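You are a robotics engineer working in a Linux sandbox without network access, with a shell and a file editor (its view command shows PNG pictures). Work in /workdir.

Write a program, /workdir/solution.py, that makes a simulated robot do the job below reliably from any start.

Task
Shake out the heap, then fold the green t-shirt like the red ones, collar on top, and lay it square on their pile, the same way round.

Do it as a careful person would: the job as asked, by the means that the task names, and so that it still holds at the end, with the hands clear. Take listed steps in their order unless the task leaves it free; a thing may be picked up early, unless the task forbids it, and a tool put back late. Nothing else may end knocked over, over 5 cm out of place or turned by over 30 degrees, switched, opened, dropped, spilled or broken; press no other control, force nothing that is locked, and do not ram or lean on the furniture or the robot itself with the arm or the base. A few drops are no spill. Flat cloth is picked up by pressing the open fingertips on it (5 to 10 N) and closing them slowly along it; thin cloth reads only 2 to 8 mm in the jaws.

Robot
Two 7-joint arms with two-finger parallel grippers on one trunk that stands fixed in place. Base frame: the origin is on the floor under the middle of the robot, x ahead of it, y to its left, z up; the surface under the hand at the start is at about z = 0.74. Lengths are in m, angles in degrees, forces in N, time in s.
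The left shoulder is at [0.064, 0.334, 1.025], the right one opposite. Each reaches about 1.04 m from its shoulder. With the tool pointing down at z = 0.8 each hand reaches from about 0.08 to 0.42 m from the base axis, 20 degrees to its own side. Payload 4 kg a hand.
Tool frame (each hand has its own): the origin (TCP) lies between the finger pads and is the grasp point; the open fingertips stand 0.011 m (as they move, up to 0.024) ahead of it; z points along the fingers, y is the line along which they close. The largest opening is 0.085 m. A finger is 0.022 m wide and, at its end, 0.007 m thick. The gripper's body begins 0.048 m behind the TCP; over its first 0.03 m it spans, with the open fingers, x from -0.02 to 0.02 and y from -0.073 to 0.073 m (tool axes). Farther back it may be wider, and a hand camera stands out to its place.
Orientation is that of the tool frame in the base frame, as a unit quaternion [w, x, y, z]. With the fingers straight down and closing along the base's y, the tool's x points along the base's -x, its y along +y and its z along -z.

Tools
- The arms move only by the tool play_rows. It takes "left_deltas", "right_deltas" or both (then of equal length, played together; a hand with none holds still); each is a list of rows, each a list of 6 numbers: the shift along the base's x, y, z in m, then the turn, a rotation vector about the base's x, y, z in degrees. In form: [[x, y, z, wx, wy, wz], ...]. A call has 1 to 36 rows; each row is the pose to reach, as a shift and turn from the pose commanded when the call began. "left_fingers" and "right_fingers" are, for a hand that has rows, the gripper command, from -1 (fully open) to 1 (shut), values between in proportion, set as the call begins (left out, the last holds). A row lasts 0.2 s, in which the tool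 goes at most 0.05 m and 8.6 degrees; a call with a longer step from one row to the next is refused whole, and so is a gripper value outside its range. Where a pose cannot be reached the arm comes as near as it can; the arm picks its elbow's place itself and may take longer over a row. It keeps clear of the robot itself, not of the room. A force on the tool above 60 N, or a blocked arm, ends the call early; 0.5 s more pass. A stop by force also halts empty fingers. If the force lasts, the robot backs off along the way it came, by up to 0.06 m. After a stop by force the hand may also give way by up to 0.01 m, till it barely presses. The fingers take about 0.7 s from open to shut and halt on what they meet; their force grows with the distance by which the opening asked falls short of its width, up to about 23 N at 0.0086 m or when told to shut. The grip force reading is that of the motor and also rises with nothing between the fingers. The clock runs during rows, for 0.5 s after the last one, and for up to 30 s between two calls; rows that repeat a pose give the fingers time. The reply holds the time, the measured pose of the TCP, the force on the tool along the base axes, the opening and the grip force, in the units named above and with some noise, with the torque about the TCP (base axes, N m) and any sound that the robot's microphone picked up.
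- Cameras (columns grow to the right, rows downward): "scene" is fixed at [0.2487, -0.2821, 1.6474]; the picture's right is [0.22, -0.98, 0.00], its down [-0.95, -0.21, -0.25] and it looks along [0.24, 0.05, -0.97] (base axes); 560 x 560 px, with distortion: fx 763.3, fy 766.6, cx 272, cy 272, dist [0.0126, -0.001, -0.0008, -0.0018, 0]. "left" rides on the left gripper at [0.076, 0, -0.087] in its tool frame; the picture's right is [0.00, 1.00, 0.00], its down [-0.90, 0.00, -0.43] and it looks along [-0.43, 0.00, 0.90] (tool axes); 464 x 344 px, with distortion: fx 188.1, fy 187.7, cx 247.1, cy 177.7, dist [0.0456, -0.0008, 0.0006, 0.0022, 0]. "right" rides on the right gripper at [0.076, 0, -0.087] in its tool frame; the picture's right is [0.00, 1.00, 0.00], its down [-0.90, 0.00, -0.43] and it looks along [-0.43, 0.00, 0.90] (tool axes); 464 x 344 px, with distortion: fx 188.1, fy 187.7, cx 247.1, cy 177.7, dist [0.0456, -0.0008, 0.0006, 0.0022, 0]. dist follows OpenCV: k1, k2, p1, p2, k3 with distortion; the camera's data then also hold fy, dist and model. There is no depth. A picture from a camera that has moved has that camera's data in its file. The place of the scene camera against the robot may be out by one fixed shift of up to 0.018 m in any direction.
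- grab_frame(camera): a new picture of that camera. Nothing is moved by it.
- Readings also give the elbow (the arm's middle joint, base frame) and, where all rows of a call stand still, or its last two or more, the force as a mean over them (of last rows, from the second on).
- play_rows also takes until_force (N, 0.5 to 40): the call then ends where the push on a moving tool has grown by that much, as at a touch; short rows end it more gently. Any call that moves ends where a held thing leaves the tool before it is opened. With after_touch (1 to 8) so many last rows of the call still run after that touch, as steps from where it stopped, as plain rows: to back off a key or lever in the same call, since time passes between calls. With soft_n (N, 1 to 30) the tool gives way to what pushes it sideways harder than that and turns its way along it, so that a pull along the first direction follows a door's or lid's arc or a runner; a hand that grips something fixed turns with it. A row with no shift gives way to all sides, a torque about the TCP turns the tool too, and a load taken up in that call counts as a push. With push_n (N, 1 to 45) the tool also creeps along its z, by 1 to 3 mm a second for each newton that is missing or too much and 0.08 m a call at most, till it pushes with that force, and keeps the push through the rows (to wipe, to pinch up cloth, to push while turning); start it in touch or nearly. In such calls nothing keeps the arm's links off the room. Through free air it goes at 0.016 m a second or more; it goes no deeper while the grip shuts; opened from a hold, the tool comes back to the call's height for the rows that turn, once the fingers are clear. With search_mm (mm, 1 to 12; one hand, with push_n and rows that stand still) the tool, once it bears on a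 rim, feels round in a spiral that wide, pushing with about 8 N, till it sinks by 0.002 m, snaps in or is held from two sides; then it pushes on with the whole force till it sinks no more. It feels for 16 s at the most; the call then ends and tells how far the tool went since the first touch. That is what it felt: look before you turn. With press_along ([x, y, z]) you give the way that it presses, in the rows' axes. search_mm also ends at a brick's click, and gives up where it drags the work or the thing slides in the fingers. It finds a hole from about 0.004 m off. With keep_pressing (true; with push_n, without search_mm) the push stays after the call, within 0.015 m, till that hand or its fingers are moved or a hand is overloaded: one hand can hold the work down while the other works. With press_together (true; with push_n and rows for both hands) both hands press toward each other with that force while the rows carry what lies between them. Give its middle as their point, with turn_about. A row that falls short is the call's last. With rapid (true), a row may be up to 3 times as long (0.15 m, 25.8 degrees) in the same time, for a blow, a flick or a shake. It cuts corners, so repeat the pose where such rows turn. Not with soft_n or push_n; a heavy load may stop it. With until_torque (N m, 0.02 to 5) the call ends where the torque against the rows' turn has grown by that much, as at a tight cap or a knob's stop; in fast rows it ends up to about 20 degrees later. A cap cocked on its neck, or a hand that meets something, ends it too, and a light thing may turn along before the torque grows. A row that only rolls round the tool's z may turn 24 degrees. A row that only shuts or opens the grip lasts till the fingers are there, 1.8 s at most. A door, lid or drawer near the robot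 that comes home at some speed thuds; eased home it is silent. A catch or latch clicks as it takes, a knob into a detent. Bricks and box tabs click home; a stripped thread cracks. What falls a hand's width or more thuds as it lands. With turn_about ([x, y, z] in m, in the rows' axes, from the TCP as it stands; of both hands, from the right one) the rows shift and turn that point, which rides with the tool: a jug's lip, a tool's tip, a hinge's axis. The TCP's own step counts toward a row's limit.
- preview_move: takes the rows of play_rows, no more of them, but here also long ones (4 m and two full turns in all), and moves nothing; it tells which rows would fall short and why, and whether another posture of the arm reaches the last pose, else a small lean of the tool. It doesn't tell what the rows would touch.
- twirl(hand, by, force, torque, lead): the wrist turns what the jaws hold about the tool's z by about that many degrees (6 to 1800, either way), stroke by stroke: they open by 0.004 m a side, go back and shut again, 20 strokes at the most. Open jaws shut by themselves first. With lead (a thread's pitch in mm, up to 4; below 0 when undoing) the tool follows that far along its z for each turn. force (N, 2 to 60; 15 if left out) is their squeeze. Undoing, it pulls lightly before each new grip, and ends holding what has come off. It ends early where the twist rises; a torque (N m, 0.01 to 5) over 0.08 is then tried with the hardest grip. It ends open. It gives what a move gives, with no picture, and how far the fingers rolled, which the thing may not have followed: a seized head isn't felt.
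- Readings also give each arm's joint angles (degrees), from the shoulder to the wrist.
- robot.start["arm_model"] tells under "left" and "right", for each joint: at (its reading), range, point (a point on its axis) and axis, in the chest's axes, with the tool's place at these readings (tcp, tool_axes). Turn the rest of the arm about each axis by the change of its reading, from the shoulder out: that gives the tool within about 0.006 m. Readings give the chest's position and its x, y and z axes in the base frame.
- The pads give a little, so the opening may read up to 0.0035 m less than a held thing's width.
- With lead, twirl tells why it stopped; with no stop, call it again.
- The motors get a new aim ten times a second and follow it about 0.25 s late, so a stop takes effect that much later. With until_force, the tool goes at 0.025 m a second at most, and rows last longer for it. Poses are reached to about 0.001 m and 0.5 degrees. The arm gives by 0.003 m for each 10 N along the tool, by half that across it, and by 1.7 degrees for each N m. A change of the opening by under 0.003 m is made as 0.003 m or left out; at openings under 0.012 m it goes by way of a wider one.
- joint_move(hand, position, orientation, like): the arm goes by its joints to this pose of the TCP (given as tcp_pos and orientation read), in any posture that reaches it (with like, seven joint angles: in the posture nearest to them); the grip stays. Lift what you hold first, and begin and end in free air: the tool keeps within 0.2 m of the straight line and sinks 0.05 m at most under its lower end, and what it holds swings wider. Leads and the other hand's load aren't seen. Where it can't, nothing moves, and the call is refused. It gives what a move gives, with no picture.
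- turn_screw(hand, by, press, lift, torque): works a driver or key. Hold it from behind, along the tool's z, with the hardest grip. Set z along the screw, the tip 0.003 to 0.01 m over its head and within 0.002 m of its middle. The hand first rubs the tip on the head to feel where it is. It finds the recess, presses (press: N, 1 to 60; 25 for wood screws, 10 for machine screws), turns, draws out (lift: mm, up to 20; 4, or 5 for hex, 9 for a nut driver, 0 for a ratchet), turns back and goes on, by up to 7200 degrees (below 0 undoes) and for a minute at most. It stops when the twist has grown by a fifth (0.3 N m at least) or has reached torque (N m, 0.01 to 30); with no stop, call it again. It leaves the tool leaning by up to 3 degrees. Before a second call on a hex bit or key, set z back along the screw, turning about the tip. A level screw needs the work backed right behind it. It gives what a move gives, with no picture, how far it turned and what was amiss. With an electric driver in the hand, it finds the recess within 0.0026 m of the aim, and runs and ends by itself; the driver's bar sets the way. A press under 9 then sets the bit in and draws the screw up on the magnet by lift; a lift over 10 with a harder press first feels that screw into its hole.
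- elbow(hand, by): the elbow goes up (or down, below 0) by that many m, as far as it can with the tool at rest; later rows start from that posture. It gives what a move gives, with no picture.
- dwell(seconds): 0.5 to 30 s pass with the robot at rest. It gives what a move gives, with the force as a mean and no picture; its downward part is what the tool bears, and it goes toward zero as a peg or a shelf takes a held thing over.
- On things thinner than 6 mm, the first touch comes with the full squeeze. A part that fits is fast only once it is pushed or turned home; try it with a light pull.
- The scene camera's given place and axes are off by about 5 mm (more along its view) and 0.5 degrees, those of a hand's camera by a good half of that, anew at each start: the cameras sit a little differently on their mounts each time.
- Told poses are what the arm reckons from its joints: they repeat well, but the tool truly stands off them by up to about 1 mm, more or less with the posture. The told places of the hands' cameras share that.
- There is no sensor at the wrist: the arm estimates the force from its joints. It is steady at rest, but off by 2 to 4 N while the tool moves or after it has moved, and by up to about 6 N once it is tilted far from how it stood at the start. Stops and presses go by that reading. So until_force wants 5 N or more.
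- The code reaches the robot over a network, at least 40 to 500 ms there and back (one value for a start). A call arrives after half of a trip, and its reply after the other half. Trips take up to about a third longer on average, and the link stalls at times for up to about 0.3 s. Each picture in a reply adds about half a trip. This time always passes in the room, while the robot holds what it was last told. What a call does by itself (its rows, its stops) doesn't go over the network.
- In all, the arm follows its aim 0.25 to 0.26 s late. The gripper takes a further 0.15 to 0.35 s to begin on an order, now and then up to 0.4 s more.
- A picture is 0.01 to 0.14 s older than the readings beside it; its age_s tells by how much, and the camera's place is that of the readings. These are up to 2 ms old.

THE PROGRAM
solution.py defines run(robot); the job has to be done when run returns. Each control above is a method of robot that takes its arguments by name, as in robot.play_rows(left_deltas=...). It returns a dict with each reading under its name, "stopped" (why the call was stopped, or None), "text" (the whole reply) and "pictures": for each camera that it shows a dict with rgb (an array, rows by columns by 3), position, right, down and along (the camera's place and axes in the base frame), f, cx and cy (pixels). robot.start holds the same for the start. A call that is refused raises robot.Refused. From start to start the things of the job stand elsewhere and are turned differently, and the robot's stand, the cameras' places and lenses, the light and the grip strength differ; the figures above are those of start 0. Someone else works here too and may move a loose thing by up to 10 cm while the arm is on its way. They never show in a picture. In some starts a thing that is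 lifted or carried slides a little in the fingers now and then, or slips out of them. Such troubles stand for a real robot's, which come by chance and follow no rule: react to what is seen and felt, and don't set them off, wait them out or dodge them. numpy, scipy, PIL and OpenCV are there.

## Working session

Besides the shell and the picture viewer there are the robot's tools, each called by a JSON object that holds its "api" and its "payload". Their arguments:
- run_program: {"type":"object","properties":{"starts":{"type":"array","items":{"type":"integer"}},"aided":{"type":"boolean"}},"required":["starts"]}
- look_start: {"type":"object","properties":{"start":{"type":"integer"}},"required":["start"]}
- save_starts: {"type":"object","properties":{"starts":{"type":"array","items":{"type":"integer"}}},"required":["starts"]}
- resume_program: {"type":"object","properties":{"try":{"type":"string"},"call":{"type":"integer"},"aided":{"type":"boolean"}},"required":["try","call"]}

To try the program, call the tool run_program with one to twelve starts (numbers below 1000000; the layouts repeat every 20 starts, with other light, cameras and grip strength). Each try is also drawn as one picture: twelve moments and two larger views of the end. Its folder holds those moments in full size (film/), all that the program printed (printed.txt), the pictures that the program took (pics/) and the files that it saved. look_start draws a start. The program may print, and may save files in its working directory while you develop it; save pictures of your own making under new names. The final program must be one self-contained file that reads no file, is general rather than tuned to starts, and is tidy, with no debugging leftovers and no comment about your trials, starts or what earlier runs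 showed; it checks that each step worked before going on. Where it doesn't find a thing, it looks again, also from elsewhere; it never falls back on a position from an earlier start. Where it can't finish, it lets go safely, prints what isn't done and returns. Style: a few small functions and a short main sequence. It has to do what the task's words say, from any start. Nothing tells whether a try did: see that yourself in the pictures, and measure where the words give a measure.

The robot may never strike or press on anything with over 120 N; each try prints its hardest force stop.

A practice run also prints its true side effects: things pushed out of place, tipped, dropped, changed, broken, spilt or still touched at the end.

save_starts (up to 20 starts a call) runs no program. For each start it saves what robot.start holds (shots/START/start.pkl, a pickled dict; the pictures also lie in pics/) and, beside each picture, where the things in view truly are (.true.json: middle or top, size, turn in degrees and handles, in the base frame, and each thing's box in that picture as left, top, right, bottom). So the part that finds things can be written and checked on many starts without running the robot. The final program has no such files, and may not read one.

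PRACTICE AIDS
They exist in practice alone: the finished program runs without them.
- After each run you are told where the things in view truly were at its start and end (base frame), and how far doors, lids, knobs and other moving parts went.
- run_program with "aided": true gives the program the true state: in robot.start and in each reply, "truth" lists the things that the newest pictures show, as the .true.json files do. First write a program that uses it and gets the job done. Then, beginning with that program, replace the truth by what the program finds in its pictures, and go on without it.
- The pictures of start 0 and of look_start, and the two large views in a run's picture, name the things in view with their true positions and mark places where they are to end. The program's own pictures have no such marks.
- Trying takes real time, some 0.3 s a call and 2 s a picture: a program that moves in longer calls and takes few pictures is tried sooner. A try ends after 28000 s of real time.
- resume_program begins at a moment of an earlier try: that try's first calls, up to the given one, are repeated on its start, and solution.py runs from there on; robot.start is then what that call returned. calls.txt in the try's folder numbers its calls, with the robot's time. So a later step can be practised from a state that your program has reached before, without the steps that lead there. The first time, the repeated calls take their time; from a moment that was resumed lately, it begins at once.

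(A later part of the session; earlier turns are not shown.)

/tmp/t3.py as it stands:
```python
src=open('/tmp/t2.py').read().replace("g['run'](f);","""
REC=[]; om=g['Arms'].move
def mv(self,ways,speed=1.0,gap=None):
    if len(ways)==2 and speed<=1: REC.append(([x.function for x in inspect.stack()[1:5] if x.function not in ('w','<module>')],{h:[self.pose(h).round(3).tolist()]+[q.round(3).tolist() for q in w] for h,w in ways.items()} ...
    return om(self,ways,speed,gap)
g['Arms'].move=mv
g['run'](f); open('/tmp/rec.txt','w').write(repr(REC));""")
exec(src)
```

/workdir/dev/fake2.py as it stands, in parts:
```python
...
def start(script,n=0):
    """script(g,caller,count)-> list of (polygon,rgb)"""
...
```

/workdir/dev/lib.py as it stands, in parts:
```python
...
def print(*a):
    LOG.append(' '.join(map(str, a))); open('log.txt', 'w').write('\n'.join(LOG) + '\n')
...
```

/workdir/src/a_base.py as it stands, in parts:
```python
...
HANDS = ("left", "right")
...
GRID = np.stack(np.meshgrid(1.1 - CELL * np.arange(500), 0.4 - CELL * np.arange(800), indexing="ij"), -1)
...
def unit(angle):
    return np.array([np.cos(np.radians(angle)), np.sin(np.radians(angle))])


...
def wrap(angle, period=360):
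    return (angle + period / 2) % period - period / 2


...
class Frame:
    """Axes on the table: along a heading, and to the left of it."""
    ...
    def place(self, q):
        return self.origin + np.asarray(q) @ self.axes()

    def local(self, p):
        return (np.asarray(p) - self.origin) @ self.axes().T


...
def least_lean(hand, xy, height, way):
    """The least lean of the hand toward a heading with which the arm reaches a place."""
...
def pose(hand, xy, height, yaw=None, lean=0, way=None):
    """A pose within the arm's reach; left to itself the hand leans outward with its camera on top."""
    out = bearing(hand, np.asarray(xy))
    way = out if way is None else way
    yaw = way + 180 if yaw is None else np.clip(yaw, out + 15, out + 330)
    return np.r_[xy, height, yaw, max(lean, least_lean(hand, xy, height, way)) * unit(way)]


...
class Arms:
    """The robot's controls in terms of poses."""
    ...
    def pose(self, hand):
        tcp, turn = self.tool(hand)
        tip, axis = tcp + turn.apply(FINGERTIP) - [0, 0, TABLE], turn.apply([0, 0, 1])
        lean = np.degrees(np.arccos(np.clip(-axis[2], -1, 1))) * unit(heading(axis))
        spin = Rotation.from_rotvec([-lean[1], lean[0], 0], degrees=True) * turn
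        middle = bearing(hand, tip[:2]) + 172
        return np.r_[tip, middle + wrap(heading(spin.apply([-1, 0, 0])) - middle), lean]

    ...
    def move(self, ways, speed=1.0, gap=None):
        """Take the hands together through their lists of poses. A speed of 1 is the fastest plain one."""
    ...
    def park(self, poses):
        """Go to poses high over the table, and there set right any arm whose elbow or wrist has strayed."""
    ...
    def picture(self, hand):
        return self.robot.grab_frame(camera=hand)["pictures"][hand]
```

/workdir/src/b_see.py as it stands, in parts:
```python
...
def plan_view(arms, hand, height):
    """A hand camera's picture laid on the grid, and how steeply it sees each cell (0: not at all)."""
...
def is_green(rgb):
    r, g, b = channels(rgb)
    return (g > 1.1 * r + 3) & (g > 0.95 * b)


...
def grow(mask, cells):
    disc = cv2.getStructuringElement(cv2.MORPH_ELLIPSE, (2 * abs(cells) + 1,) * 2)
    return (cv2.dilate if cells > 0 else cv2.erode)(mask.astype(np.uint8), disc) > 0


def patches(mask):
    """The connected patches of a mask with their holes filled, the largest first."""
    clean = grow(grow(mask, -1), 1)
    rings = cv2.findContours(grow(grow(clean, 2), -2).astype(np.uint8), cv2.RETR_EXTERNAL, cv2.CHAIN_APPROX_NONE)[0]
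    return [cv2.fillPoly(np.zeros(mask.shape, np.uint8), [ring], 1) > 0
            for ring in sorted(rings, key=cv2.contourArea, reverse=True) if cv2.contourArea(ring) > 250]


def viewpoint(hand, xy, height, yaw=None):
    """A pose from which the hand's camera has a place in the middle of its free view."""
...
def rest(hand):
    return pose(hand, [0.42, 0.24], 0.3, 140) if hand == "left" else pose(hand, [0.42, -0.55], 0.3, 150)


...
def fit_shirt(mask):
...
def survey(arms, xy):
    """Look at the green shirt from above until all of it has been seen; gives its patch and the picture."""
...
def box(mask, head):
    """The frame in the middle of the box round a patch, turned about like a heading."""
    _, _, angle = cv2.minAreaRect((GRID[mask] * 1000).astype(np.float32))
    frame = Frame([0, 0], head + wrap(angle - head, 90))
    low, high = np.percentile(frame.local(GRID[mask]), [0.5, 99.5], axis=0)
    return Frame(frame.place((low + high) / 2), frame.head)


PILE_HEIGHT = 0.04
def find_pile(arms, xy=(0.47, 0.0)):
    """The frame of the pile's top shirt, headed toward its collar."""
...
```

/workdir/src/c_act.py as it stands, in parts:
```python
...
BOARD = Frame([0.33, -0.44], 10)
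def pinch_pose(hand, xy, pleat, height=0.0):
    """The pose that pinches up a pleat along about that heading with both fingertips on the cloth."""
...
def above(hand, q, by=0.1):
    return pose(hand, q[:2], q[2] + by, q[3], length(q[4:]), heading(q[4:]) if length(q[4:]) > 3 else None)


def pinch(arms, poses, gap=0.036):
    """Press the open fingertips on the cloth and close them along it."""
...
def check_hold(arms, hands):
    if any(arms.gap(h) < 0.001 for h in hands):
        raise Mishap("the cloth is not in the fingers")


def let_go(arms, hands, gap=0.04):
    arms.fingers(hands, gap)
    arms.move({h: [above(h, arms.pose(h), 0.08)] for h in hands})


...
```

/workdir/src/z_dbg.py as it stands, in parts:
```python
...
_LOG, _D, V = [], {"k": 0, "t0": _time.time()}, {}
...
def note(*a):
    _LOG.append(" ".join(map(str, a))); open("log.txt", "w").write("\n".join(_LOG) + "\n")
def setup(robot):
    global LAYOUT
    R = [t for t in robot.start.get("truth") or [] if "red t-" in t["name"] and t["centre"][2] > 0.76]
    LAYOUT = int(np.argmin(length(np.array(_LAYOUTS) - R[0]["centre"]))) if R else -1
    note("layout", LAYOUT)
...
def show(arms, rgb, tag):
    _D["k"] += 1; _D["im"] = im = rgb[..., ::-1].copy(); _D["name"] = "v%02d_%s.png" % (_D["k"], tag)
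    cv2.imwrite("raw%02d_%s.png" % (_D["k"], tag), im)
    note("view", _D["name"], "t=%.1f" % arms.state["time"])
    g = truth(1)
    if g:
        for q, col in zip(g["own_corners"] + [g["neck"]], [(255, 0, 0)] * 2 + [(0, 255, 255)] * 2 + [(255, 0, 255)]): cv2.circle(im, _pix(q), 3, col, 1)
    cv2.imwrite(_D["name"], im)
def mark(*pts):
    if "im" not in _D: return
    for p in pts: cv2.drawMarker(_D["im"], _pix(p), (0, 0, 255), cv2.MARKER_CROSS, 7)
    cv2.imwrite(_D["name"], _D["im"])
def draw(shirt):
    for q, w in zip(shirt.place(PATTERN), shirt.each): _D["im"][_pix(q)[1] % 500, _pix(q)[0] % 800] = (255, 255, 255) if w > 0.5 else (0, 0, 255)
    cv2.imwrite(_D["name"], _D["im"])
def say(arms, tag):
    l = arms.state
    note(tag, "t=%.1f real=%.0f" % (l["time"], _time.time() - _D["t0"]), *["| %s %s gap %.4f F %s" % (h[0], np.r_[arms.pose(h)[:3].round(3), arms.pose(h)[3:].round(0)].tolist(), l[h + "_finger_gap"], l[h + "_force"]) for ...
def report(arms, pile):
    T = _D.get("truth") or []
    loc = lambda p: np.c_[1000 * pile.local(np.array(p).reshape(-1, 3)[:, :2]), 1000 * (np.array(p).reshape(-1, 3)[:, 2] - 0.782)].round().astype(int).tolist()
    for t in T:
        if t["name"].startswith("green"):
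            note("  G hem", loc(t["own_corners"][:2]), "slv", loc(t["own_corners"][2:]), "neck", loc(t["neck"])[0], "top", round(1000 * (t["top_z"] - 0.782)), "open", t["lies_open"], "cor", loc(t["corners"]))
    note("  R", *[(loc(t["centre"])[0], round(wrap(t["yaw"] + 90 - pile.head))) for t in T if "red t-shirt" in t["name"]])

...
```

```bash
cd /workdir; ls runs | grep -E '^02[5-7]' | tr '\n' ' '; nproc; cat src/build.py; cat src/e_res.py | head -60; cat src/z_dbg.py
```

```text
025_start60 025_start62 025_start64 025_start65 025_start66 025_start69 025_start70 025_start71 025_start72 025_start75 025_start76 025_start78 026_start80 026_start84 026_start85 026_start89 026_start92 026_start93 026_start94 026_start95 026_start96 026_start97 026_start98 026_start99 027_start100 027_start101 027_start102 027_start103 027_start104 027_start106 027_start108 027_start109 027_start111 027_start112 027_start116 027_start119 2
import sys,json,glob
# build.py final|dev order files...
mode=sys.argv[1]; src=''.join(open('/workdir/src/'+f).read() for f in sys.argv[3:])
if mode=='final':
    src=''.join(l for l in src.splitlines(True) if '#dbg' not in l)
else:
    T=[]
    for i in range(20):
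        A=sum([json.load(open(f))['things'] for f in glob.glob('/workdir/shots/%d/pics/*.true.json'%i)],[])
        T.append([t for t in A if 'red t-' in t['name'] and t['centre'][2]>0.76][0]['centre'])
    src+='\nORDER = [%s]\n'%sys.argv[2]+open('/workdir/src/z_dbg.py').read().replace('LAYOUT_TABLE',repr(T))
open('/workdir/solution.py','w').write(src); compile(src,'solution.py','exec')


# ---------------------------------------------------------------- folding

def crease(pile, side, a, height):
    """Both hands in a row along one side of the pile, leaning apart; the arm from across takes the near end."""
    near, far = HANDS[::-side]
    spots = pile.place([(-0.085, side * a), (0.055, side * a)])
    tilt = np.clip(170 * (pile.origin[0] - 0.36), 0, 24)
    yaw = bearing(near, pile.place([-0.085, side * 0.08]))
    yaw += (pile.head - yaw) % 360 if 20 < (pile.head - bearing(near, pile.place([-0.085, side * 0.08]))) % 360 < 325 else (pile.head + 180 - yaw) % 360
    if abs(wrap(yaw - pile.head)) > 90: tilt = 24
    poses = {near: pose(near, spots[0], height, yaw, tilt, pile.head), far: pose(far, spots[1], height, pile.head + 180)}
    poses[far][4:] -= (24 - tilt) * unit(pile.head)
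    return poses



def turn_under(arms, pile, side, start, end, rise, inward, gap=0.034):
    pinch(arms, crease(pile, side, start, PILE_HEIGHT + 0.006), gap)
    stops = [crease(pile, side, a, PILE_HEIGHT + z) for a, z in
             ((start - 0.25 * inward, 0.55 * rise), (start - inward, rise), (end, 0.016))]
    arms.move({h: [q[h] for q in stops[:2]] for h in HANDS}); say(arms, "up"); arms.picture("scene"); arms.picture("left"); report(arms, pile)
    arms.move({h: [stops[2][h]] for h in HANDS}, 0.7); say(arms, "down")
    check_hold(arms, HANDS)
    let_go(arms, HANDS, 0.03)


def result(arms, pile):
    arms.park({"left": viewpoint("left", pile.origin, 0.42, 170), "right": rest("right")})
    rgb = plan_view(arms, "left", 0.048)[0]
    show(arms, rgb, "end"); report(arms, pile); mark(*pile.place(np.array([(1, 1), (1, -1), (-1, 1), (-1, -1)]) * [0.1145, 0.0945])); arms.picture("scene"); say(arms, "end")
    for m in patches(is_green(rgb))[:1]:
        q = pile.local(GRID[m]); note("result", (1000 * np.r_[q.min(0) + [0.1145, 0.0945], q.max(0) - [0.1145, 0.0945]]).round())


def side_view(arms, pile):
    arms.move({"left": [rest("left")], "right": [pose("right", pile.place([0, -0.22]), 0.13, pile.head + 270, 45, pile.head + 90)]}, 2.2)
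    arms.picture("right")



def pat(arms, pile):
    for s, a in ((-0.07, 0.04), (0.0, 0.04), (0.06, 0.04), (0.06, -0.04), (0.0, -0.04), (-0.07, -0.04)):
        q = pose("right", pile.place([s, a]), PILE_HEIGHT + 0.014, pile.head + 180)
        arms.move({"right": [raised(q, 0.05)]}, 1, 0.06); arms.move({"right": [q]}); say(arms, "pat"); arms.move({"right": [raised(q, 0.05)]})


def run(robot):
    arms = Arms(robot)
    pile = Frame([0.460, 0.074], -7)
    turn_under(arms, pile, -1, 0.06, 0.10, 0.135, 0.15, 0.052); result(arms, pile)
    turn_under(arms, pile, 1, 0.06, 0.075, 0.135, 0.15, 0.052); result(arms, pile)
    arms.park({"left": rest("left")}); pat(arms, pile); result(arms, pile)
    side_view(arms, pile)

import time as _time
_LOG, _D, V = [], {"k": 0, "t0": _time.time()}, {}
np.set_printoptions(precision=3, suppress=True)
_LAYOUTS = LAYOUT_TABLE
FAULTS = {13: ("see20", ()), 10: ("see20", ()), 4: ("see20", ()), 5: ("see150", ()), 0: ("hung", ("left",)), 1: ("hung", ("right",)),
          2: ("hung", HANDS), 3: ("up-1", ("left",)), 6: ("up1", ("left",)), 7: ("hang43", ("right",)), 8: ("hang48", ("left",)), 11: ("draw", ("right",))} if ORDER == [1] else {k: ('see20', ()) for k in (1, 3, 9, 12, 16, 19)} if ORDER == [4] else {}
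def fault(arms, tag):
    f = FAULTS.get(LAYOUT)
    if f and f[0] == tag:
        del FAULTS[LAYOUT]; note("FAULT", f)
        if not f[1]: raise Mishap("injected")
        arms.fingers(f[1], 0.04, 4); arms.fingers(f[1], 0, 6); say(arms, "after fault")
def note(*a):
    _LOG.append(" ".join(map(str, a))); open("log.txt", "w").write("\n".join(_LOG) + "\n")
def setup(robot):
    global LAYOUT
    R = [t for t in robot.start.get("truth") or [] if "red t-" in t["name"] and t["centre"][2] > 0.76]
    LAYOUT = int(np.argmin(length(np.array(_LAYOUTS) - R[0]["centre"]))) if R else -1
    note("layout", LAYOUT)
def _picture(self, hand):
    r = self.robot.grab_frame(camera=hand); _D["truth"] = r.get("truth") or _D.get("truth")
    return r["pictures"][hand]
Arms.picture = _picture
def truth(log=0):
    for t in _D.get("truth") or []:
        if t["name"].startswith("green"):
            if log: note("   truth", t["own_corners"], t["neck"], t["lies_open"], t["top_z"], t["corners"])
            return t
def _pix(p): return int(round((0.4 - p[1]) / CELL)), int(round((1.1 - p[0]) / CELL))
def show(arms, rgb, tag):
    _D["k"] += 1; _D["im"] = im = rgb[..., ::-1].copy(); _D["name"] = "v%02d_%s.png" % (_D["k"], tag)
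    cv2.imwrite("raw%02d_%s.png" % (_D["k"], tag), im)
    note("view", _D["name"], "t=%.1f" % arms.state["time"])
    g = truth(1)
    if g:
        for q, col in zip(g["own_corners"] + [g["neck"]], [(255, 0, 0)] * 2 + [(0, 255, 255)] * 2 + [(255, 0, 255)]): cv2.circle(im, _pix(q), 3, col, 1)
    cv2.imwrite(_D["name"], im)
def mark(*pts):
    if "im" not in _D: return
    for p in pts: cv2.drawMarker(_D["im"], _pix(p), (0, 0, 255), cv2.MARKER_CROSS, 7)
    cv2.imwrite(_D["name"], _D["im"])
def draw(shirt):
    for q, w in zip(shirt.place(PATTERN), shirt.each): _D["im"][_pix(q)[1] % 500, _pix(q)[0] % 800] = (255, 255, 255) if w > 0.5 else (0, 0, 255)
    cv2.imwrite(_D["name"], _D["im"])
def say(arms, tag):
    l = arms.state
    note(tag, "t=%.1f real=%.0f" % (l["time"], _time.time() - _D["t0"]), *["| %s %s gap %.4f F %s" % (h[0], np.r_[arms.pose(h)[:3].round(3), arms.pose(h)[3:].round(0)].tolist(), l[h + "_finger_gap"], l[h + "_force"]) for h in HANDS], *([np.round(l[h + "_joint angles"]).astype(int).tolist() for h in HANDS] if V.get("joints") else []))
def report(arms, pile):
    T = _D.get("truth") or []
    loc = lambda p: np.c_[1000 * pile.local(np.array(p).reshape(-1, 3)[:, :2]), 1000 * (np.array(p).reshape(-1, 3)[:, 2] - 0.782)].round().astype(int).tolist()
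    for t in T:
        if t["name"].startswith("green"):
            note("  G hem", loc(t["own_corners"][:2]), "slv", loc(t["own_corners"][2:]), "neck", loc(t["neck"])[0], "top", round(1000 * (t["top_z"] - 0.782)), "open", t["lies_open"], "cor", loc(t["corners"]))
    note("  R", *[(loc(t["centre"])[0], round(wrap(t["yaw"] + 90 - pile.head))) for t in T if "red t-shirt" in t["name"]])

def scramble(arms):
    if ORDER[0] in (0, 1, 4): return
    rng = np.random.default_rng(100 * ORDER[0] + LAYOUT)
    mask, _ = survey(arms, BOARD.place([0.2, 0])); cloth = GRID[grow(mask, -12)]
    with suppress(Mishap):
        pinch(arms, {"right": pinch_pose("right", cloth[rng.integers(len(cloth))], rng.uniform(0, 180), 0.02)})
        xy, yaw = np.array([rng.uniform(0.45, 0.58), rng.uniform(-0.48, -0.36)]), rng.uniform(60, 280)
        q = arms.pose("right"); arms.move({"right": [above("right", q, 0.25), pose("right", xy, 0.45, yaw), pose("right", xy + rng.uniform(-0.04, 0.04, 2), rng.uniform(0.08, 0.2), yaw + rng.uniform(-60, 60))]})
    let_go(arms, ["right"])
```

```bash
cd /workdir; for s in 89 97 99 95; do echo == $s; wc -l runs/026_start$s/calls.txt; grep -n grab runs/026_start$s/calls.txt | cut -c1-110 | tail -8; done; cat dev/t3.py | head -40; cat dev/fake2.py | head -60
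```

```text
== 89
76 runs/026_start89/calls.txt
25:25 57.7 s grab_frame
37:37 90.1 s grab_frame
39:39 91.8 s grab_frame
41:41 93.7 s grab_frame
43:43 94.5 s grab_frame
54:54 120.0 s grab_frame
65:65 144.4 s grab_frame
76:76 170.6 s grab_frame
== 97
72 runs/026_start97/calls.txt
12:12 28.8 s grab_frame
24:24 59.0 s grab_frame
35:35 91.9 s grab_frame
37:37 94.0 s grab_frame
39:39 96.3 s grab_frame
51:51 132.4 s grab_frame
61:61 157.4 s grab_frame
72:72 185.8 s grab_frame
== 99
128 runs/026_start99/calls.txt
65:65 175.6 s grab_frame
77:77 208.7 s grab_frame
89:89 245.9 s grab_frame
91:91 248.2 s grab_frame
93:93 250.9 s grab_frame
106:106 287.7 s grab_frame
117:117 317.8 s grab_frame
128:128 347.4 s grab_frame
== 95
76 runs/026_start95/calls.txt
24:24 70.5 s grab_frame
36:36 110.3 s grab_frame
38:38 112.0 s grab_frame
40:40 114.6 s grab_frame
42:42 116.1 s grab_frame
54:54 152.1 s grab_frame
65:65 181.2 s grab_frame
76:76 210.8 s grab_frame
import sys; sys.path.insert(0,'/workdir/dev')
from fake2 import *
G=(50,110,70); PP=[float(x) for x in sys.argv[3:6]] or [.46,0,10]; n=int(sys.argv[1])
S={'k':'heap'}
def rect(F,a,b,w): return F.place([(a,w),(b,w),(b,-w),(a,-w)])
def script(g,f,st):
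    F=g['Frame']; B=g['BOARD']; B=F(B.place([.418,0]),B.head+180); P=g['PATTERN']; PL=F(PP[:2],PP[2]); out=[(rect(PL,-.11,.11,.09),(170,50,70))]; k=S['k']
    if st[0]=='draw_out': return out+[(g['LANE'].place([(.15,0),(.3,.06),(.61,0),(.3,-.06)]),G)]
    if k=='heap': out+=[(rect(F([.5,-.4],0),-.1,.1,.1),G)]
    if k=='T': out+=[(np.array([(.67,-.26),(.63,-.73),(.45,-.6),(.35,-.36)]),G)]
    if k=='hem': T=F([.75,-.5],175); out+=[(T.place(P[P[:,0]>.1]),G)]
    if k=='flat': out+=[(B.place(P),G),(rect(B,.12,.2,.03),(230,230,220))]
    if k=='bundle': out+=[(rect(PL,-.112,.112,.096),G),(rect(PL,-.06,.02,.03),(230,230,220))]
    return out
g,f=start(script,n)
def hook(name,new):
    o=g[name]
    def w(*a,**k):
        r=o(*a,**k); S['k']=new() if callable(new) else new; return r
    g[name]=w
hook('shake_wide',lambda:'T' if S['k']=='heap' else 'hem'); hook('spread','flat'); hook('lay_halved','bundle')
hook('take_off','heap')
if len(sys.argv)>2 and 'setup' in g: g['setup']=lambda r:g.__setitem__('LAYOUT',int(sys.argv[2]))
g['run'](f); print('dry ok',f.s['time'])
"""Kinematic stand-in with scripted plan views: catches coding and reach errors only."""
import pickle,sys,json,numpy as np,os,cv2,inspect
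sys.path.insert(0,'/workdir/dev'); os.makedirs('/tmp/dry',exist_ok=True); os.chdir('/tmp/dry')
import kin
from scipy.spatial.transform import Rotation as Rot
class Fake:
    class Refused(Exception): pass
    def __init__(s,n=0):
        s.start=pickle.load(open(f'/workdir/shots/{n}/start.pkl','rb')); s.s=dict(s.start); s.q={h:np.array(s.s[h+'_joint angles']) for h in ('left','right')}; s.truth=None; s.rel=0
    def play_rows(s,**kw):
        s.s=dict(s.s); s.s['stopped']=None
        for h in ('left','right'):
            rows=kw.get(h+'_deltas')
            if rows is None: continue
            rows=np.array(rows,float); assert 1<=len(rows)<=36; n=len(rows)
            d=np.diff(np.vstack([np.zeros(6),rows]),axis=0); k=3 if kw.get('rapid') else 1
            assert np.linalg.norm(d[:,:3],axis=1).max()<=0.05*k,np.linalg.norm(d[:,:3],axis=1).max()
            Rs=Rot.from_rotvec(np.vstack([np.zeros(3),rows[:,3:]]),degrees=True); assert np.degrees((Rs[1:]*Rs[:-1].inv()).magnitude()).max()<=8.6*k
            w,x,y,z=s.s[h+'_orientation']; R0=Rot.from_quat([x,y,z,w]); p0=np.array(s.s[h+'_tcp_pos']); worst=0
            for i,r in enumerate(rows):
                s.q[h][2]*=0.9; s.q[h],e=kin.ik(h,p0+r[:3],Rs[i+1]*R0,s.q[h],25); worst=max(worst,e)
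            if worst>0.002: print('IK',h,'%.3f end %.3f'%(worst,e),(p0+rows[-1,:3]).round(2),s.q[h].round(0),[f.function for f in inspect.stack()[2:6]])
            q=(Rs[-1]*R0).as_quat(); s.s[h+'_orientation']=[q[3],*q[:3]]; s.s[h+'_tcp_pos']=list(p0+rows[-1,:3]); s.s[h+'_joint angles']=s.q[h].round(0).tolist()
            if h+'_fingers' in kw: s.s[h+'_finger_gap']=max(0.004,(1-kw[h+'_fingers'])*0.0425)
            if kw.get('push_n'): s.s[h+'_force']=[0,0,7.]
        A,B=(kin.fk(h,s.q[h],True) for h in ('left','right'))
        seg=lambda F:np.vstack([np.linspace(a,b,12) for a,b in ((F[2][1],F[2][3]),(F[2][3],F[2][5]),(F[2][5],F[0]))])
        D=np.linalg.norm(seg(A)[:,None]-seg(B),axis=2)
        if D[:30].min()<0.13 or D[:,:30].min()<0.13: print('near arms %.2f'%D.min(),A[0].round(2),B[0].round(2),[f.function for f in inspect.stack()[2:6]])
        s.s['time']+=0.55+0.2*n; return s.s
    def joint_move(s,hand,position,orientation,like):
        w,x,y,z=orientation; s.q[hand],e=kin.ik(hand,np.array(position),Rot.from_quat([x,y,z,w]),like); s.s=dict(s.s); s.s[hand+'_joint angles']=s.q[hand].round(0).tolist(); return s.s
    def grab_frame(s,camera):
        r=dict(s.s); P=dict(s.start['pictures'])
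        if camera!='scene':
            w,x,y,z=s.s[camera+'_orientation']; R=Rot.from_quat([x,y,z,w]); p=dict(P[camera])
            p.update(position=np.array(s.s[camera+'_tcp_pos'])+R.apply([.076,0,-.087]),right=R.apply([0,1,0]),down=R.apply([-.902,0,-.431]),along=R.apply([-.431,0,.902])); P[camera]=p
        r['pictures']=P; r['truth']=s.truth; return r
def start(script,n=0):
    """script(g,caller,count)-> list of (polygon,rgb)"""
    g={}; exec(open('/workdir/solution.py').read(),g); f=Fake(n); real=g['plan_view']; count={}
    def fake_view(arms,hand,height):
        _,steep=real(arms,hand,height); st=[x.function for x in inspect.stack()[1:5]]; who=st[0]
        im=np.full(steep.shape+(3,),(210,170,110),np.uint8)
        for poly,col in script(g,f,st): cv2.fillPoly(im,[np.array([[(0.4-p[1])/.002,(1.1-p[0])/.002] for p in poly]).round().astype(np.int32)],col)
        return im*(steep>0)[...,None],steep
    g['plan_view']=fake_view
    return g,f
```

```bash
cd /workdir/src; cat > d_lit.py <<'E'


# ---------------------------------------------------------------- folding

FOLDED = np.array([0.229, 0.189])
FOLD_LINE = 0.219
CREASE_GRIP = 0.072


def moved(hand, q, shift, height):
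    """A pose shifted over the table and raised, leaning no less than before."""
    return above(hand, np.r_[q[:2] + shift, 0, q[3:]], height)


def turn_under(arms, shirt, side, drag):
    """Lift one side by its crease until the flap with the sleeve hangs, and lay it back over the flap."""
    spots = shirt.place([(0.39, side * CREASE_GRIP), (0.055, side * CREASE_GRIP)])
    grips = {h: pinch_pose(h, p, shirt.head, 0.002) for h, p in zip(HANDS, spots)}
    pinch(arms, grips)
    outward = unit(shirt.head + side * 90)
    stops = [{h: moved(h, q, out * outward, height) for h, q in grips.items()}
             for out, height in ((-0.038, 0.07), (-0.15, 0.135), (drag, 0.014))]
    arms.move({h: [q[h] for q in stops[:2]] for h in HANDS})
    say(arms, "up"); arms.picture("scene")  #dbg
    arms.move({h: [stops[2][h]] for h in HANDS}, 0.7)
    say(arms, "down")  #dbg
    check_hold(arms, HANDS)
    let_go(arms, HANDS, 0.03)


def apart(poses, head, lean):
    return {h: q + np.r_[0, 0, 0, 0, lean * unit(head - side)] for (h, q), side in zip(poses.items(), (90, -90))}


def abreast(xy, head, height, span):
    """Poses of both hands side by side, leaning apart with their cameras out of the way."""
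    poses = {}
    for hand, side in zip(HANDS, (1, -1)):
        spot, inward = Frame(xy, head).place([0, side * span / 2]), head - side * 90
        poses[hand] = pose(hand, spot, height, head + (90 if hand == "right" else 90))
    poses["left"] = pose("left", poses["left"][:2], height, head + 90, 26, head - 90) if least_lean("left", poses["left"][:2], height, head - 90) < 60 else poses["left"]
    return poses


def lay_on_pile(arms, strip, pile):
    """Lift the strip by its fold line, so that it hangs double, and trail it onto the pile, chest up."""
    span = 0.135
    middle, head = strip.place([-0.01, 0]), strip.head
    spots = Frame(middle, head).place([(0, span / 2), (0, -span / 2)])
    pinch(arms, {h: pinch_pose(h, p, head + 90, 0.004) for h, p in zip(HANDS, spots)}, 0.052)
    far, near = pile.place([(0.13, 0), (-0.088, 0)])
    for speed, stops in ((1, [(middle, head, 0.12), (middle, head, 0.31)]), (1, [(far, pile.head, 0.31)]),
                         (0.7, [(far, pile.head, PILE_HEIGHT + 0.22), (near, pile.head, PILE_HEIGHT + 0.016)])):
        poses = [abreast(*stop, span) for stop in stops]
        arms.move({h: [q[h] for q in poses] for h in HANDS}, speed)
        say(arms, "carry"); arms.picture("scene"); arms.picture("right")  #dbg
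        check_hold(arms, HANDS)
    let_go(arms, HANDS, 0.035)


def look_at_pile(arms, pile):
    """The green shirt's patch, print included, if it lies on the pile, and the picture."""
    arms.park({"left": viewpoint("left", pile.origin, 0.42, 170), "right": rest("right")})
    rgb, _ = plan_view(arms, "left", PILE_HEIGHT + 0.012)
    show(arms, rgb, "end"); report(arms, pile); mark(*pile.place(np.array([(1, 1), (1, -1), (-1, 1), (-1, -1)]) * FOLDED / 2))  #dbg
    top = (np.abs(pile.local(GRID)) < FOLDED / 2).all(-1)
    parts = [part for part in patches(is_green(rgb)) if (part & top).any()]
    return patches(grow(grow(np.any(parts, 0), 20), -20))[0] if parts else None, rgb


def run(robot):
    arms = Arms(robot)
    setup(robot); V.update(joints=1)
    mask, rgb = survey(arms, BOARD.place([0.2, 0])); shirt = fit_shirt(mask); draw(shirt)
    turn_under(arms, shirt, -1, 0.035)
    mask, rgb = survey(arms, BOARD.place([0.2, 0]))
    q = shirt.local(GRID[mask]); note("after 1", [(1000 * np.percentile(q[np.abs(q[:, 0] - s) < 0.01, 1], [0, 100])).round() for s in (0.05, 0.12, 0.22, 0.3, 0.38)])
    turn_under(arms, shirt, 1, 0.02)
    mask, rgb = survey(arms, BOARD.place([0.2, 0]))
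    q = shirt.local(GRID[mask]); note("after 2", [(1000 * np.percentile(q[np.abs(q[:, 0] - s) < 0.01, 1], [0, 100])).round() for s in (0.05, 0.12, 0.22, 0.3, 0.38)])
    strip = box(mask, shirt.head + 180); strip.head = wrap(strip.head)
    pile = find_pile(arms)
    lay_on_pile(arms, strip, pile)
    mask, rgb = look_at_pile(arms, pile); cloth = pile.local(GRID[mask])
    note("result", (1000 * (np.r_[-cloth.min(0), cloth.max(0)] - np.tile(FOLDED / 2, 2))).round())
E
python build.py dev 0 a_base.py b_see.py c_act.py d_lit.py
cat > /workdir/dev/t5.py <<'E'
import sys; sys.path.insert(0,'/workdir/dev')
from fake2 import *
G=(50,110,70); PP=[float(x) for x in sys.argv[2:5]] or [.46,0,10]; n=int(sys.argv[1])
S={'k':0}
def rect(F,a,b,w): return F.place([(a,w),(b,w),(b,-w),(a,-w)])
def script(g,f,st):
    F=g['Frame']; B=g['BOARD']; B=F(B.place([.418,0]),B.head+180); P=g['PATTERN']; PL=F(PP[:2],PP[2]); out=[(rect(PL,-.11,.11,.09),(170,50,70))]; k=S['k']
    if k==0: out+=[(B.place(P),G)]
    if k==1: out+=[(B.place(np.maximum(P,[-1,-.095])),G)]
    if k==2: out+=[(rect(B,0,.418,.095),G)]
    if k<3: out+=[(rect(B,.12,.2,.03),(230,230,220))]
    if k==3: out+=[(rect(PL,-.112,.112,.096),G),(rect(PL,-.06,.02,.03),(230,230,220))]
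    return out
g,f=start(script,n)
def hook(name):
    o=g[name]
    def w(*a,**k):
        r=o(*a,**k); S['k']+=1; return r
    g[name]=w
hook('turn_under'); hook('lay_on_pile')
g['run'](f); print('dry ok',f.s['time'])
E
cd /tmp/dry; python /workdir/dev/t5.py 4; cut -c1-260 log.txt; python /workdir/dev/t5.py 4 .58 .12 25;  python /workdir/dev/t5.py 4 .42 -.05 -10
```

```text
near arms 0.05 [ 0.34 -0.36  0.86] [ 0.67 -0.31  0.86] ['move', 'pinch', 'turn_under', 'w']
near arms 0.07 [ 0.34 -0.36  0.78] [ 0.67 -0.31  0.77] ['lower', 'pinch', 'turn_under', 'w']
near arms 0.07 [ 0.34 -0.36  0.78] [ 0.67 -0.31  0.77] ['fingers', 'pinch', 'turn_under', 'w']
near arms 0.07 [ 0.34 -0.36  0.78] [ 0.67 -0.31  0.77] ['fingers', 'pinch', 'turn_under', 'w']
near arms 0.05 [ 0.35 -0.5   0.88] [ 0.7  -0.45  0.9 ] ['move', 'turn_under', 'w', 'run']
near arms 0.08 [ 0.33 -0.33  0.78] [ 0.67 -0.27  0.78] ['move', 'turn_under', 'w', 'run']
near arms 0.08 [ 0.33 -0.33  0.78] [ 0.67 -0.27  0.78] ['fingers', 'let_go', 'turn_under', 'w']
near arms 0.05 [ 0.33 -0.33  0.86] [ 0.67 -0.27  0.86] ['move', 'let_go', 'turn_under', 'w']
near arms 0.06 [ 0.36 -0.49  0.86] [ 0.7  -0.45  0.86] ['move', 'pinch', 'turn_under', 'w']
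near arms 0.10 [ 0.36 -0.49  0.77] [ 0.7  -0.45  0.77] ['lower', 'pinch', 'turn_under', 'w']
near arms 0.10 [ 0.36 -0.49  0.77] [ 0.7  -0.45  0.77] ['fingers', 'pinch', 'turn_under', 'w']
near arms 0.10 [ 0.36 -0.49  0.77] [ 0.7  -0.45  0.77] ['fingers', 'pinch', 'turn_under', 'w']
near arms 0.12 [ 0.36 -0.51  0.77] [ 0.7  -0.47  0.78] ['move', 'turn_under', 'w', 'run']
near arms 0.12 [ 0.36 -0.51  0.77] [ 0.7  -0.47  0.78] ['fingers', 'let_go', 'turn_under', 'w']
near arms 0.08 [ 0.36 -0.51  0.85] [ 0.7  -0.47  0.86] ['move', 'let_go', 'turn_under', 'w']
dry ok 49.050000000000004
layout -1
  reset right [-12.  12.  -3.  64.   1.  99.   9.] [-33.0, 14.0, -34.0, 63.0, 9.0, 99.0, 2.0]
view v01_survey.png t=2.8
pressed t=7.8 real=0 | l [0.345, -0.364, 0.012, 152.0, 16.0, -8.0] gap 0.0360 F [0, 0, 7.0] | r [0.675, -0.306, 0.009, 190.0, 0.0, 0.0] gap 0.0360 F [0, 0, 7.0] [75, 66, 4, 47, 11, 54, -51] [-4, 58, -13, 66, 13, 57, 0]
shut t=8.6 real=0 | l [0.345, -0.364, 0.012, 152.0, 16.0, -8.0] gap 0.0040 F [0, 0, 7.0] | r [0.675, -0.306, 0.009, 190.0, 0.0, 0.0] gap 0.0040 F [0, 0, 7.0] [75, 66, 4, 47, 11, 54, -51] [-4, 58, -12, 66, 12, 57, 0]
up t=10.7 real=0 | l [0.371, -0.512, 0.135, 152.0, 66.0, -35.0] gap 0.0040 F [0, 0, 7.0] | r [0.701, -0.454, 0.135, 190.0, -0.0, 0.0] gap 0.0040 F [0, 0, 7.0] [100, 82, 45, 40, 42, 41, -104] [-14, 55, -9, 46, 8, 79, 17]
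down t=13.5 real=0 | l [0.339, -0.33, 0.014, 152.0, 16.0, -8.0] gap 0.0040 F [0, 0, 7.0] | r [0.669, -0.272, 0.014, 190.0, 0.0, -0.0] gap 0.0040 F [0, 0, 7.0] [70, 61, -8, 59, 26, 49, -59] [3, 56, -5, 67, 5, 57, 2]
  reset right [-10.  12.  -0.  64.   0.  99.  10.] [-33.0, 14.0, -34.0, 63.0, 9.0, 99.0, 2.0]
view v02_survey.png t=17.1
after 1 [array([-96., 169.]), array([-96., 251.]), array([-95., 158.]), array([-96., 158.]), array([-95., 156.])]
pressed t=22.4 real=1 | l [0.37, -0.506, 0.017, 135.0, 35.0, -35.0] gap 0.0360 F [0, 0, 7.0] | r [0.7, -0.448, 0.009, 190.0, 0.0, 0.0] gap 0.0360 F [0, 0, 7.0] [84, 74, 15, 48, 40, 23, -72] [-15, 62, -11, 55, 11, 64, 15]
shut t=23.1 real=1 | l [0.37, -0.506, 0.017, 135.0, 35.0, -35.0] gap 0.0040 F [0, 0, 7.0] | r [0.7, -0.448, 0.009, 190.0, 0.0, 0.0] gap 0.0040 F [0, 0, 7.0] [84, 74, 15, 48, 40, 23, -72] [-15, 62, -11, 55, 11, 64, 15]
up t=24.7 real=1 | l [0.344, -0.358, 0.135, 135.0, 35.0, -35.0] gap 0.0040 F [0, 0, 7.0] | r [0.674, -0.3, 0.135, 190.0, -0.0, 0.0] gap 0.0040 F [0, 0, 7.0] [97, 49, 32, 91, 49, 6, -86] [-1, 49, -9, 59, 7, 73, 3]
down t=26.6 real=1 | l [0.374, -0.526, 0.014, 135.0, 40.0, -40.0] gap 0.0040 F [0, 0, 7.0] | r [0.703, -0.467, 0.014, 190.0, 0.0, -0.0] gap 0.0040 F [0, 0, 7.0] [89, 79, 28, 48, 47, 17, -90] [-14, 63, -6, 52, 6, 65, 19]
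  reset right [-12.  12.  -4.  64.   1.  99.   9.] [-33.0, 14.0, -34.0, 63.0, 9.0, 99.0, 2.0]
view v03_survey.png t=30.7
view v04_survey.png t=31.4
after 2 [array([-95.,  95.]), array([-96.,  95.]), array([-96.,  96.]), array([-96.,  96.]), array([-96.,  96.])]
view v05_pile.png t=32.6
pile [0.46 0.  ] 10.007980346679688
pressed t=37.2 real=1 | l [0.515, -0.339, 0.016, 99.0, 4.0, -27.0] gap 0.0520 F [0, 0, 7.0] | r [0.538, -0.472, 0.011, 100.0, 0.0, 0.0] gap 0.0520 F [0, 0, 7.0] [44, 69, -20, 47, 5, 42, 31] [-19, 45, -4, 95, 4, 40, -67]
shut t=38.0 real=1 | l [0.515, -0.339, 0.016, 99.0, 4.0, -27.0] gap 0.0040 F [0, 0, 7.0] | r [0.538, -0.472, 0.011, 100.0, 0.0, 0.0] gap 0.0040 F [0, 0, 7.0] [44, 69, -19, 47, 4, 42, 31] [-19, 45, -3, 95, 4, 40, -67]
carry t=40.1 real=1 | l [0.515, -0.339, 0.31, 100.0, 7.0, -40.0] gap 0.0040 F [0, 0, 7.0] | r [0.538, -0.472, 0.31, 100.0, 0.0, 0.0] gap 0.0040 F [0, 0, 7.0] [40, 47, -20, 47, -7, 52, 34] [-18, 26, -3, 67, 1, 86, -64]
carry t=42.6 real=1 | l [0.576, 0.089, 0.31, 100.0, 5.0, -26.0] gap 0.0040 F [0, 0, 7.0] | r [0.6, -0.044, 0.31, 100.0, 5.0, 3.0] gap 0.0040 F [0, 0, 7.0] [3, 28, -14, 72, -18, 71, 70] [26, 39, -5, 46, 3, 89, -109]
carry t=45.6 real=1 | l [0.362, 0.051, 0.056, 100.0, 5.0, -26.0] gap 0.0040 F [0, 0, 7.0] | r [0.385, -0.082, 0.056, 100.0, -0.0, 0.0] gap 0.0040 F [0, 0, 7.0] [2, 34, -32, 131, -47, 5, 99] [35, 32, -3, 112, 3, 36, -120]
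  reset right [-25.  15.   9.  85.  -3.  80.   4.] [-56.0, 19.0, -34.0, 84.0, 11.0, 80.0, -9.0]
view v06_end.png t=49.1
  R
result [-1.  3. -1.  3.]
near arms 0.05 [ 0.34 -0.36  0.86] [ 0.67 -0.31  0.86] ['move', 'pinch', 'turn_under', 'w']
near arms 0.07 [ 0.34 -0.36  0.78] [ 0.67 -0.31  0.77] ['lower', 'pinch', 'turn_under', 'w']
near arms 0.07 [ 0.34 -0.36  0.78] [ 0.67 -0.31  0.77] ['fingers', 'pinch', 'turn_under', 'w']
near arms 0.07 [ 0.34 -0.36  0.78] [ 0.67 -0.31  0.77] ['fingers', 'pinch', 'turn_under', 'w']
near arms 0.05 [ 0.35 -0.5   0.88] [ 0.7  -0.45  0.9 ] ['move', 'turn_under', 'w', 'run']
near arms 0.08 [ 0.33 -0.33  0.78] [ 0.67 -0.27  0.78] ['move', 'turn_under', 'w', 'run']
near arms 0.08 [ 0.33 -0.33  0.78] [ 0.67 -0.27  0.78] ['fingers', 'let_go', 'turn_under', 'w']
near arms 0.05 [ 0.33 -0.33  0.86] [ 0.67 -0.27  0.86] ['move', 'let_go', 'turn_under', 'w']
near arms 0.06 [ 0.36 -0.49  0.86] [ 0.7  -0.45  0.86] ['move', 'pinch', 'turn_under', 'w']
near arms 0.10 [ 0.36 -0.49  0.77] [ 0.7  -0.45  0.77] ['lower', 'pinch', 'turn_under', 'w']
near arms 0.10 [ 0.36 -0.49  0.77] [ 0.7  -0.45  0.77] ['fingers', 'pinch', 'turn_under', 'w']
near arms 0.10 [ 0.36 -0.49  0.77] [ 0.7  -0.45  0.77] ['fingers', 'pinch', 'turn_under', 'w']
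near arms 0.12 [ 0.36 -0.51  0.77] [ 0.7  -0.47  0.78] ['move', 'turn_under', 'w', 'run']
near arms 0.12 [ 0.36 -0.51  0.77] [ 0.7  -0.47  0.78] ['fingers', 'let_go', 'turn_under', 'w']
near arms 0.08 [ 0.36 -0.51  0.85] [ 0.7  -0.47  0.86] ['move', 'let_go', 'turn_under', 'w']
dry ok 51.20000000000002
near arms 0.05 [ 0.34 -0.36  0.86] [ 0.67 -0.31  0.86] ['move', 'pinch', 'turn_under', 'w']
near arms 0.07 [ 0.34 -0.36  0.78] [ 0.67 -0.31  0.77] ['lower', 'pinch', 'turn_under', 'w']
near arms 0.07 [ 0.34 -0.36  0.78] [ 0.67 -0.31  0.77] ['fingers', 'pinch', 'turn_under', 'w']
near arms 0.07 [ 0.34 -0.36  0.78] [ 0.67 -0.31  0.77] ['fingers', 'pinch', 'turn_under', 'w']
near arms 0.05 [ 0.35 -0.5   0.88] [ 0.7  -0.45  0.9 ] ['move', 'turn_under', 'w', 'run']
near arms 0.08 [ 0.33 -0.33  0.78] [ 0.67 -0.27  0.78] ['move', 'turn_under', 'w', 'run']
near arms 0.08 [ 0.33 -0.33  0.78] [ 0.67 -0.27  0.78] ['fingers', 'let_go', 'turn_under', 'w']
near arms 0.05 [ 0.33 -0.33  0.86] [ 0.67 -0.27  0.86] ['move', 'let_go', 'turn_under', 'w']
near arms 0.06 [ 0.36 -0.49  0.86] [ 0.7  -0.45  0.86] ['move', 'pinch', 'turn_under', 'w']
near arms 0.10 [ 0.36 -0.49  0.77] [ 0.7  -0.45  0.77] ['lower', 'pinch', 'turn_under', 'w']
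near arms 0.10 [ 0.36 -0.49  0.77] [ 0.7  -0.45  0.77] ['fingers', 'pinch', 'turn_under', 'w']
near arms 0.10 [ 0.36 -0.49  0.77] [ 0.7  -0.45  0.77] ['fingers', 'pinch', 'turn_under', 'w']
near arms 0.12 [ 0.36 -0.51  0.77] [ 0.7  -0.47  0.78] ['move', 'turn_under', 'w', 'run']
near arms 0.12 [ 0.36 -0.51  0.77] [ 0.7  -0.47  0.78] ['fingers', 'let_go', 'turn_under', 'w']
near arms 0.08 [ 0.36 -0.51  0.85] [ 0.7  -0.47  0.86] ['move', 'let_go', 'turn_under', 'w']
dry ok 49.400000000000006
```

```bash
cd /workdir/src; python - <<'E'
s=open('d_lit.py').read()
s=s.replace('''    grips = {h: pinch_pose(h, p, shirt.head, 0.002) for h, p in zip(HANDS, spots)}
''','''    grips = {"left": pose("left", spots[0], 0.002, lean=40, way=shirt.head + 100),
             "right": pinch_pose("right", spots[1], shirt.head, 0.002)}
''')
open('d_lit.py','w').write(s)
E
python build.py dev 0 a_base.py b_see.py c_act.py d_lit.py; cd /tmp/dry; python /workdir/dev/t5.py 4; cut -c1-260 log.txt | head -22
```

```text
layout -1
  reset right [-12.  12.  -3.  64.   1.  99.   9.] [-33.0, 14.0, -34.0, 63.0, 9.0, 99.0, 2.0]
view v01_survey.png t=2.8Traceback (most recent call last):
  File "/workdir/dev/t5.py", line 21, in <module>
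    g['run'](f); print('dry ok',f.s['time'])
    ~~~~~~~~^^^
  File "<string>", line 742, in run
  File "/workdir/dev/t5.py", line 18, in w
    r=o(*a,**k); S['k']+=1; return r
  File "<string>", line 686, in turn_under
  File "<string>", line 462, in pinch
  File "<string>", line 171, in lower
  File "<string>", line 126, in play
  File "/workdir/dev/fake2.py", line 18, in play_rows
    Rs=Rot.from_rotvec(np.vstack([np.zeros(3),rows[:,3:]]),degrees=True); assert np.degrees((Rs[1:]*Rs[:-1].inv()).magnitude()).max()<=8.6*k
                                                                                 ^^^^^^^^^^^^^^^^^^^^^^^^^^^^^^^^^^^^^^^^^^^^^^^^^^^^^^^^^^^
AssertionError
```

```bash
cd /workdir/src; sed -i 's/way=shirt.head + 100)/way=wrap(shirt.head + 105))/' d_lit.py
python build.py dev 0 a_base.py b_see.py c_act.py d_lit.py; cd /tmp/dry; python /workdir/dev/t5.py 4; cut -c1-260 log.txt | head -15
```

```text
near arms 0.10 [ 0.36 -0.5   0.89] [ 0.7  -0.45  0.9 ] ['move', 'turn_under', 'w', 'run']
near arms 0.11 [ 0.36 -0.49  0.86] [ 0.7  -0.45  0.86] ['move', 'pinch', 'turn_under', 'w']
near arms 0.11 [ 0.37 -0.51  0.85] [ 0.7  -0.47  0.86] ['move', 'let_go', 'turn_under', 'w']
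dry ok 47.85000000000001
layout -1
  reset right [-12.  12.  -3.  64.   1.  99.   9.] [-33.0, 14.0, -34.0, 63.0, 9.0, 99.0, 2.0]
view v01_survey.png t=2.8
pressed t=7.8 real=0 | l [0.345, -0.364, 0.016, 115.0, 17.0, -36.0] gap 0.0360 F [0, 0, 7.0] | r [0.675, -0.306, 0.009, 190.0, 0.0, 0.0] gap 0.0360 F [0, 0, 7.0] [71, 56, 4, 87, -4, -3, -1] [-4, 58, -13, 66, 13, 57, 0]
shut t=8.6 real=0 | l [0.345, -0.364, 0.016, 115.0, 17.0, -36.0] gap 0.0040 F [0, 0, 7.0] | r [0.675, -0.306, 0.009, 190.0, 0.0, 0.0] gap 0.0040 F [0, 0, 7.0] [71, 56, 4, 87, -4, -3, -1] [-4, 58, -12, 66, 12, 57, 0]
up t=10.1 real=0 | l [0.371, -0.512, 0.135, 115.0, 19.0, -40.0] gap 0.0040 F [0, 0, 7.0] | r [0.701, -0.454, 0.135, 190.0, -0.0, 0.0] gap 0.0040 F [0, 0, 7.0] [74, 62, 9, 48, -5, 26, -5] [-15, 55, -11, 46, 9, 79, 17]
down t=12.3 real=0 | l [0.339, -0.33, 0.014, 115.0, 17.0, -36.0] gap 0.0040 F [0, 0, 7.0] | r [0.669, -0.272, 0.014, 190.0, 0.0, -0.0] gap 0.0040 F [0, 0, 7.0] [69, 53, 3, 95, -2, -8, -2] [2, 56, -7, 67, 7, 57, 0]
  reset right [-11.  12.  -2.  64.   0.  99.   9.] [-33.0, 14.0, -34.0, 63.0, 9.0, 99.0, 2.0]
view v02_survey.png t=15.9
after 1 [array([-96., 169.]), array([-96., 251.]), array([-95., 158.]), array([-96., 158.]), array([-95., 156.])]
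pressed t=21.2 real=0 | l [0.37, -0.506, 0.016, 115.0, 17.0, -37.0] gap 0.0360 F [0, 0, 7.0] | r [0.7, -0.448, 0.009, 190.0, 0.0, 0.0] gap 0.0360 F [0, 0, 7.0] [72, 71, 2, 48, 8, 21, -13] [-15, 62, -11, 55, 11, 64, 15]
shut t=21.9 real=0 | l [0.37, -0.506, 0.016, 115.0, 17.0, -37.0] gap 0.0040 F [0, 0, 7.0] | r [0.7, -0.448, 0.009, 190.0, 0.0, 0.0] gap 0.0040 F [0, 0, 7.0] [72, 71, 2, 48, 8, 21, -13] [-15, 62, -11, 55, 11, 64, 15]
up t=23.5 real=0 | l [0.344, -0.358, 0.135, 115.0, 17.0, -37.0] gap 0.0040 F [0, 0, 7.0] | r [0.674, -0.3, 0.135, 190.0, -0.0, 0.0] gap 0.0040 F [0, 0, 7.0] [69, 43, 2, 88, 9, 8, -13] [-1, 49, -9, 59, 7, 73, 3]
down t=25.4 real=0 | l [0.374, -0.526, 0.014, 115.0, 19.0, -42.0] gap 0.0040 F [0, 0, 7.0] | r [0.703, -0.467, 0.014, 190.0, 0.0, -0.0] gap 0.0040 F [0, 0, 7.0] [73, 73, 4, 48, 8, 14, -16] [-14, 63, -6, 52, 6, 65, 19]
  reset right [-12.  12.  -4.  64.   1.  99.   9.] [-33.0, 14.0, -34.0, 63.0, 9.0, 99.0, 2.0]
```

```bash
cd /workdir/src; sed -i 's/lean=40, way=wrap(shirt.head + 105))/lean=52, way=wrap(shirt.head + 103))/' d_lit.py
python build.py dev 0 a_base.py b_see.py c_act.py d_lit.py; cd /tmp/dry; python /workdir/dev/t5.py 4; cut -c1-260 log.txt | head -15
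```

```text
near arms 0.13 [ 0.36 -0.49  0.89] [ 0.7  -0.45  0.9 ] ['move', 'turn_under', 'w', 'run']
dry ok 47.85000000000001
layout -1
  reset right [-12.  12.  -3.  64.   1.  99.   9.] [-33.0, 14.0, -34.0, 63.0, 9.0, 99.0, 2.0]
view v01_survey.png t=2.8
pressed t=7.8 real=0 | l [0.345, -0.364, 0.018, 113.0, 20.0, -48.0] gap 0.0360 F [0, 0, 7.0] | r [0.675, -0.306, 0.009, 190.0, 0.0, 0.0] gap 0.0360 F [0, 0, 7.0] [61, 59, -12, 97, -12, -28, 19] [-4, 58, -13, 66, 13, 57, 0]
shut t=8.6 real=0 | l [0.345, -0.364, 0.018, 113.0, 20.0, -48.0] gap 0.0040 F [0, 0, 7.0] | r [0.675, -0.306, 0.009, 190.0, 0.0, 0.0] gap 0.0040 F [0, 0, 7.0] [61, 59, -11, 97, -12, -28, 18] [-4, 58, -12, 66, 12, 57, 0]
up t=10.1 real=0 | l [0.371, -0.512, 0.135, 113.0, 20.0, -48.0] gap 0.0040 F [0, 0, 7.0] | r [0.701, -0.454, 0.135, 190.0, -0.0, 0.0] gap 0.0040 F [0, 0, 7.0] [76, 60, 12, 61, -27, 9, 17] [-15, 55, -11, 46, 9, 79, 17]
down t=12.3 real=0 | l [0.339, -0.33, 0.014, 113.0, 20.0, -48.0] gap 0.0040 F [0, 0, 7.0] | r [0.669, -0.272, 0.014, 190.0, 0.0, -0.0] gap 0.0040 F [0, 0, 7.0] [58, 58, -14, 104, -10, -34, 19] [2, 56, -7, 67, 7, 57, 0]
  reset right [-11.  12.  -2.  64.   0.  99.   9.] [-33.0, 14.0, -34.0, 63.0, 9.0, 99.0, 2.0]
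view v02_survey.png t=15.9
after 1 [array([-96., 169.]), array([-96., 251.]), array([-95., 158.]), array([-96., 158.]), array([-95., 156.])]
pressed t=21.2 real=1 | l [0.37, -0.506, 0.018, 113.0, 20.0, -48.0] gap 0.0360 F [0, 0, 7.0] | r [0.7, -0.448, 0.009, 190.0, 0.0, 0.0] gap 0.0360 F [0, 0, 7.0] [73, 70, 6, 62, 1, -3, -8] [-15, 62, -11, 55, 11, 64, 15]
shut t=21.9 real=1 | l [0.37, -0.506, 0.018, 113.0, 20.0, -48.0] gap 0.0040 F [0, 0, 7.0] | r [0.7, -0.448, 0.009, 190.0, 0.0, 0.0] gap 0.0040 F [0, 0, 7.0] [73, 70, 6, 62, 1, -3, -7] [-15, 62, -11, 55, 11, 64, 15]
up t=23.5 real=1 | l [0.344, -0.358, 0.135, 113.0, 20.0, -48.0] gap 0.0040 F [0, 0, 7.0] | r [0.674, -0.3, 0.135, 190.0, -0.0, 0.0] gap 0.0040 F [0, 0, 7.0] [70, 44, 3, 99, 4, -14, -5] [-1, 49, -9, 59, 7, 73, 3]
down t=25.4 real=1 | l [0.374, -0.526, 0.014, 113.0, 20.0, -48.0] gap 0.0040 F [0, 0, 7.0] | r [0.703, -0.467, 0.014, 190.0, 0.0, -0.0] gap 0.0040 F [0, 0, 7.0] [73, 72, 6, 56, 0, 0, -7] [-14, 63, -6, 52, 6, 65, 19]
  reset right [-12.  12.  -4.  64.   1.  99.   9.] [-33.0, 14.0, -34.0, 63.0, 9.0, 99.0, 2.0]
```

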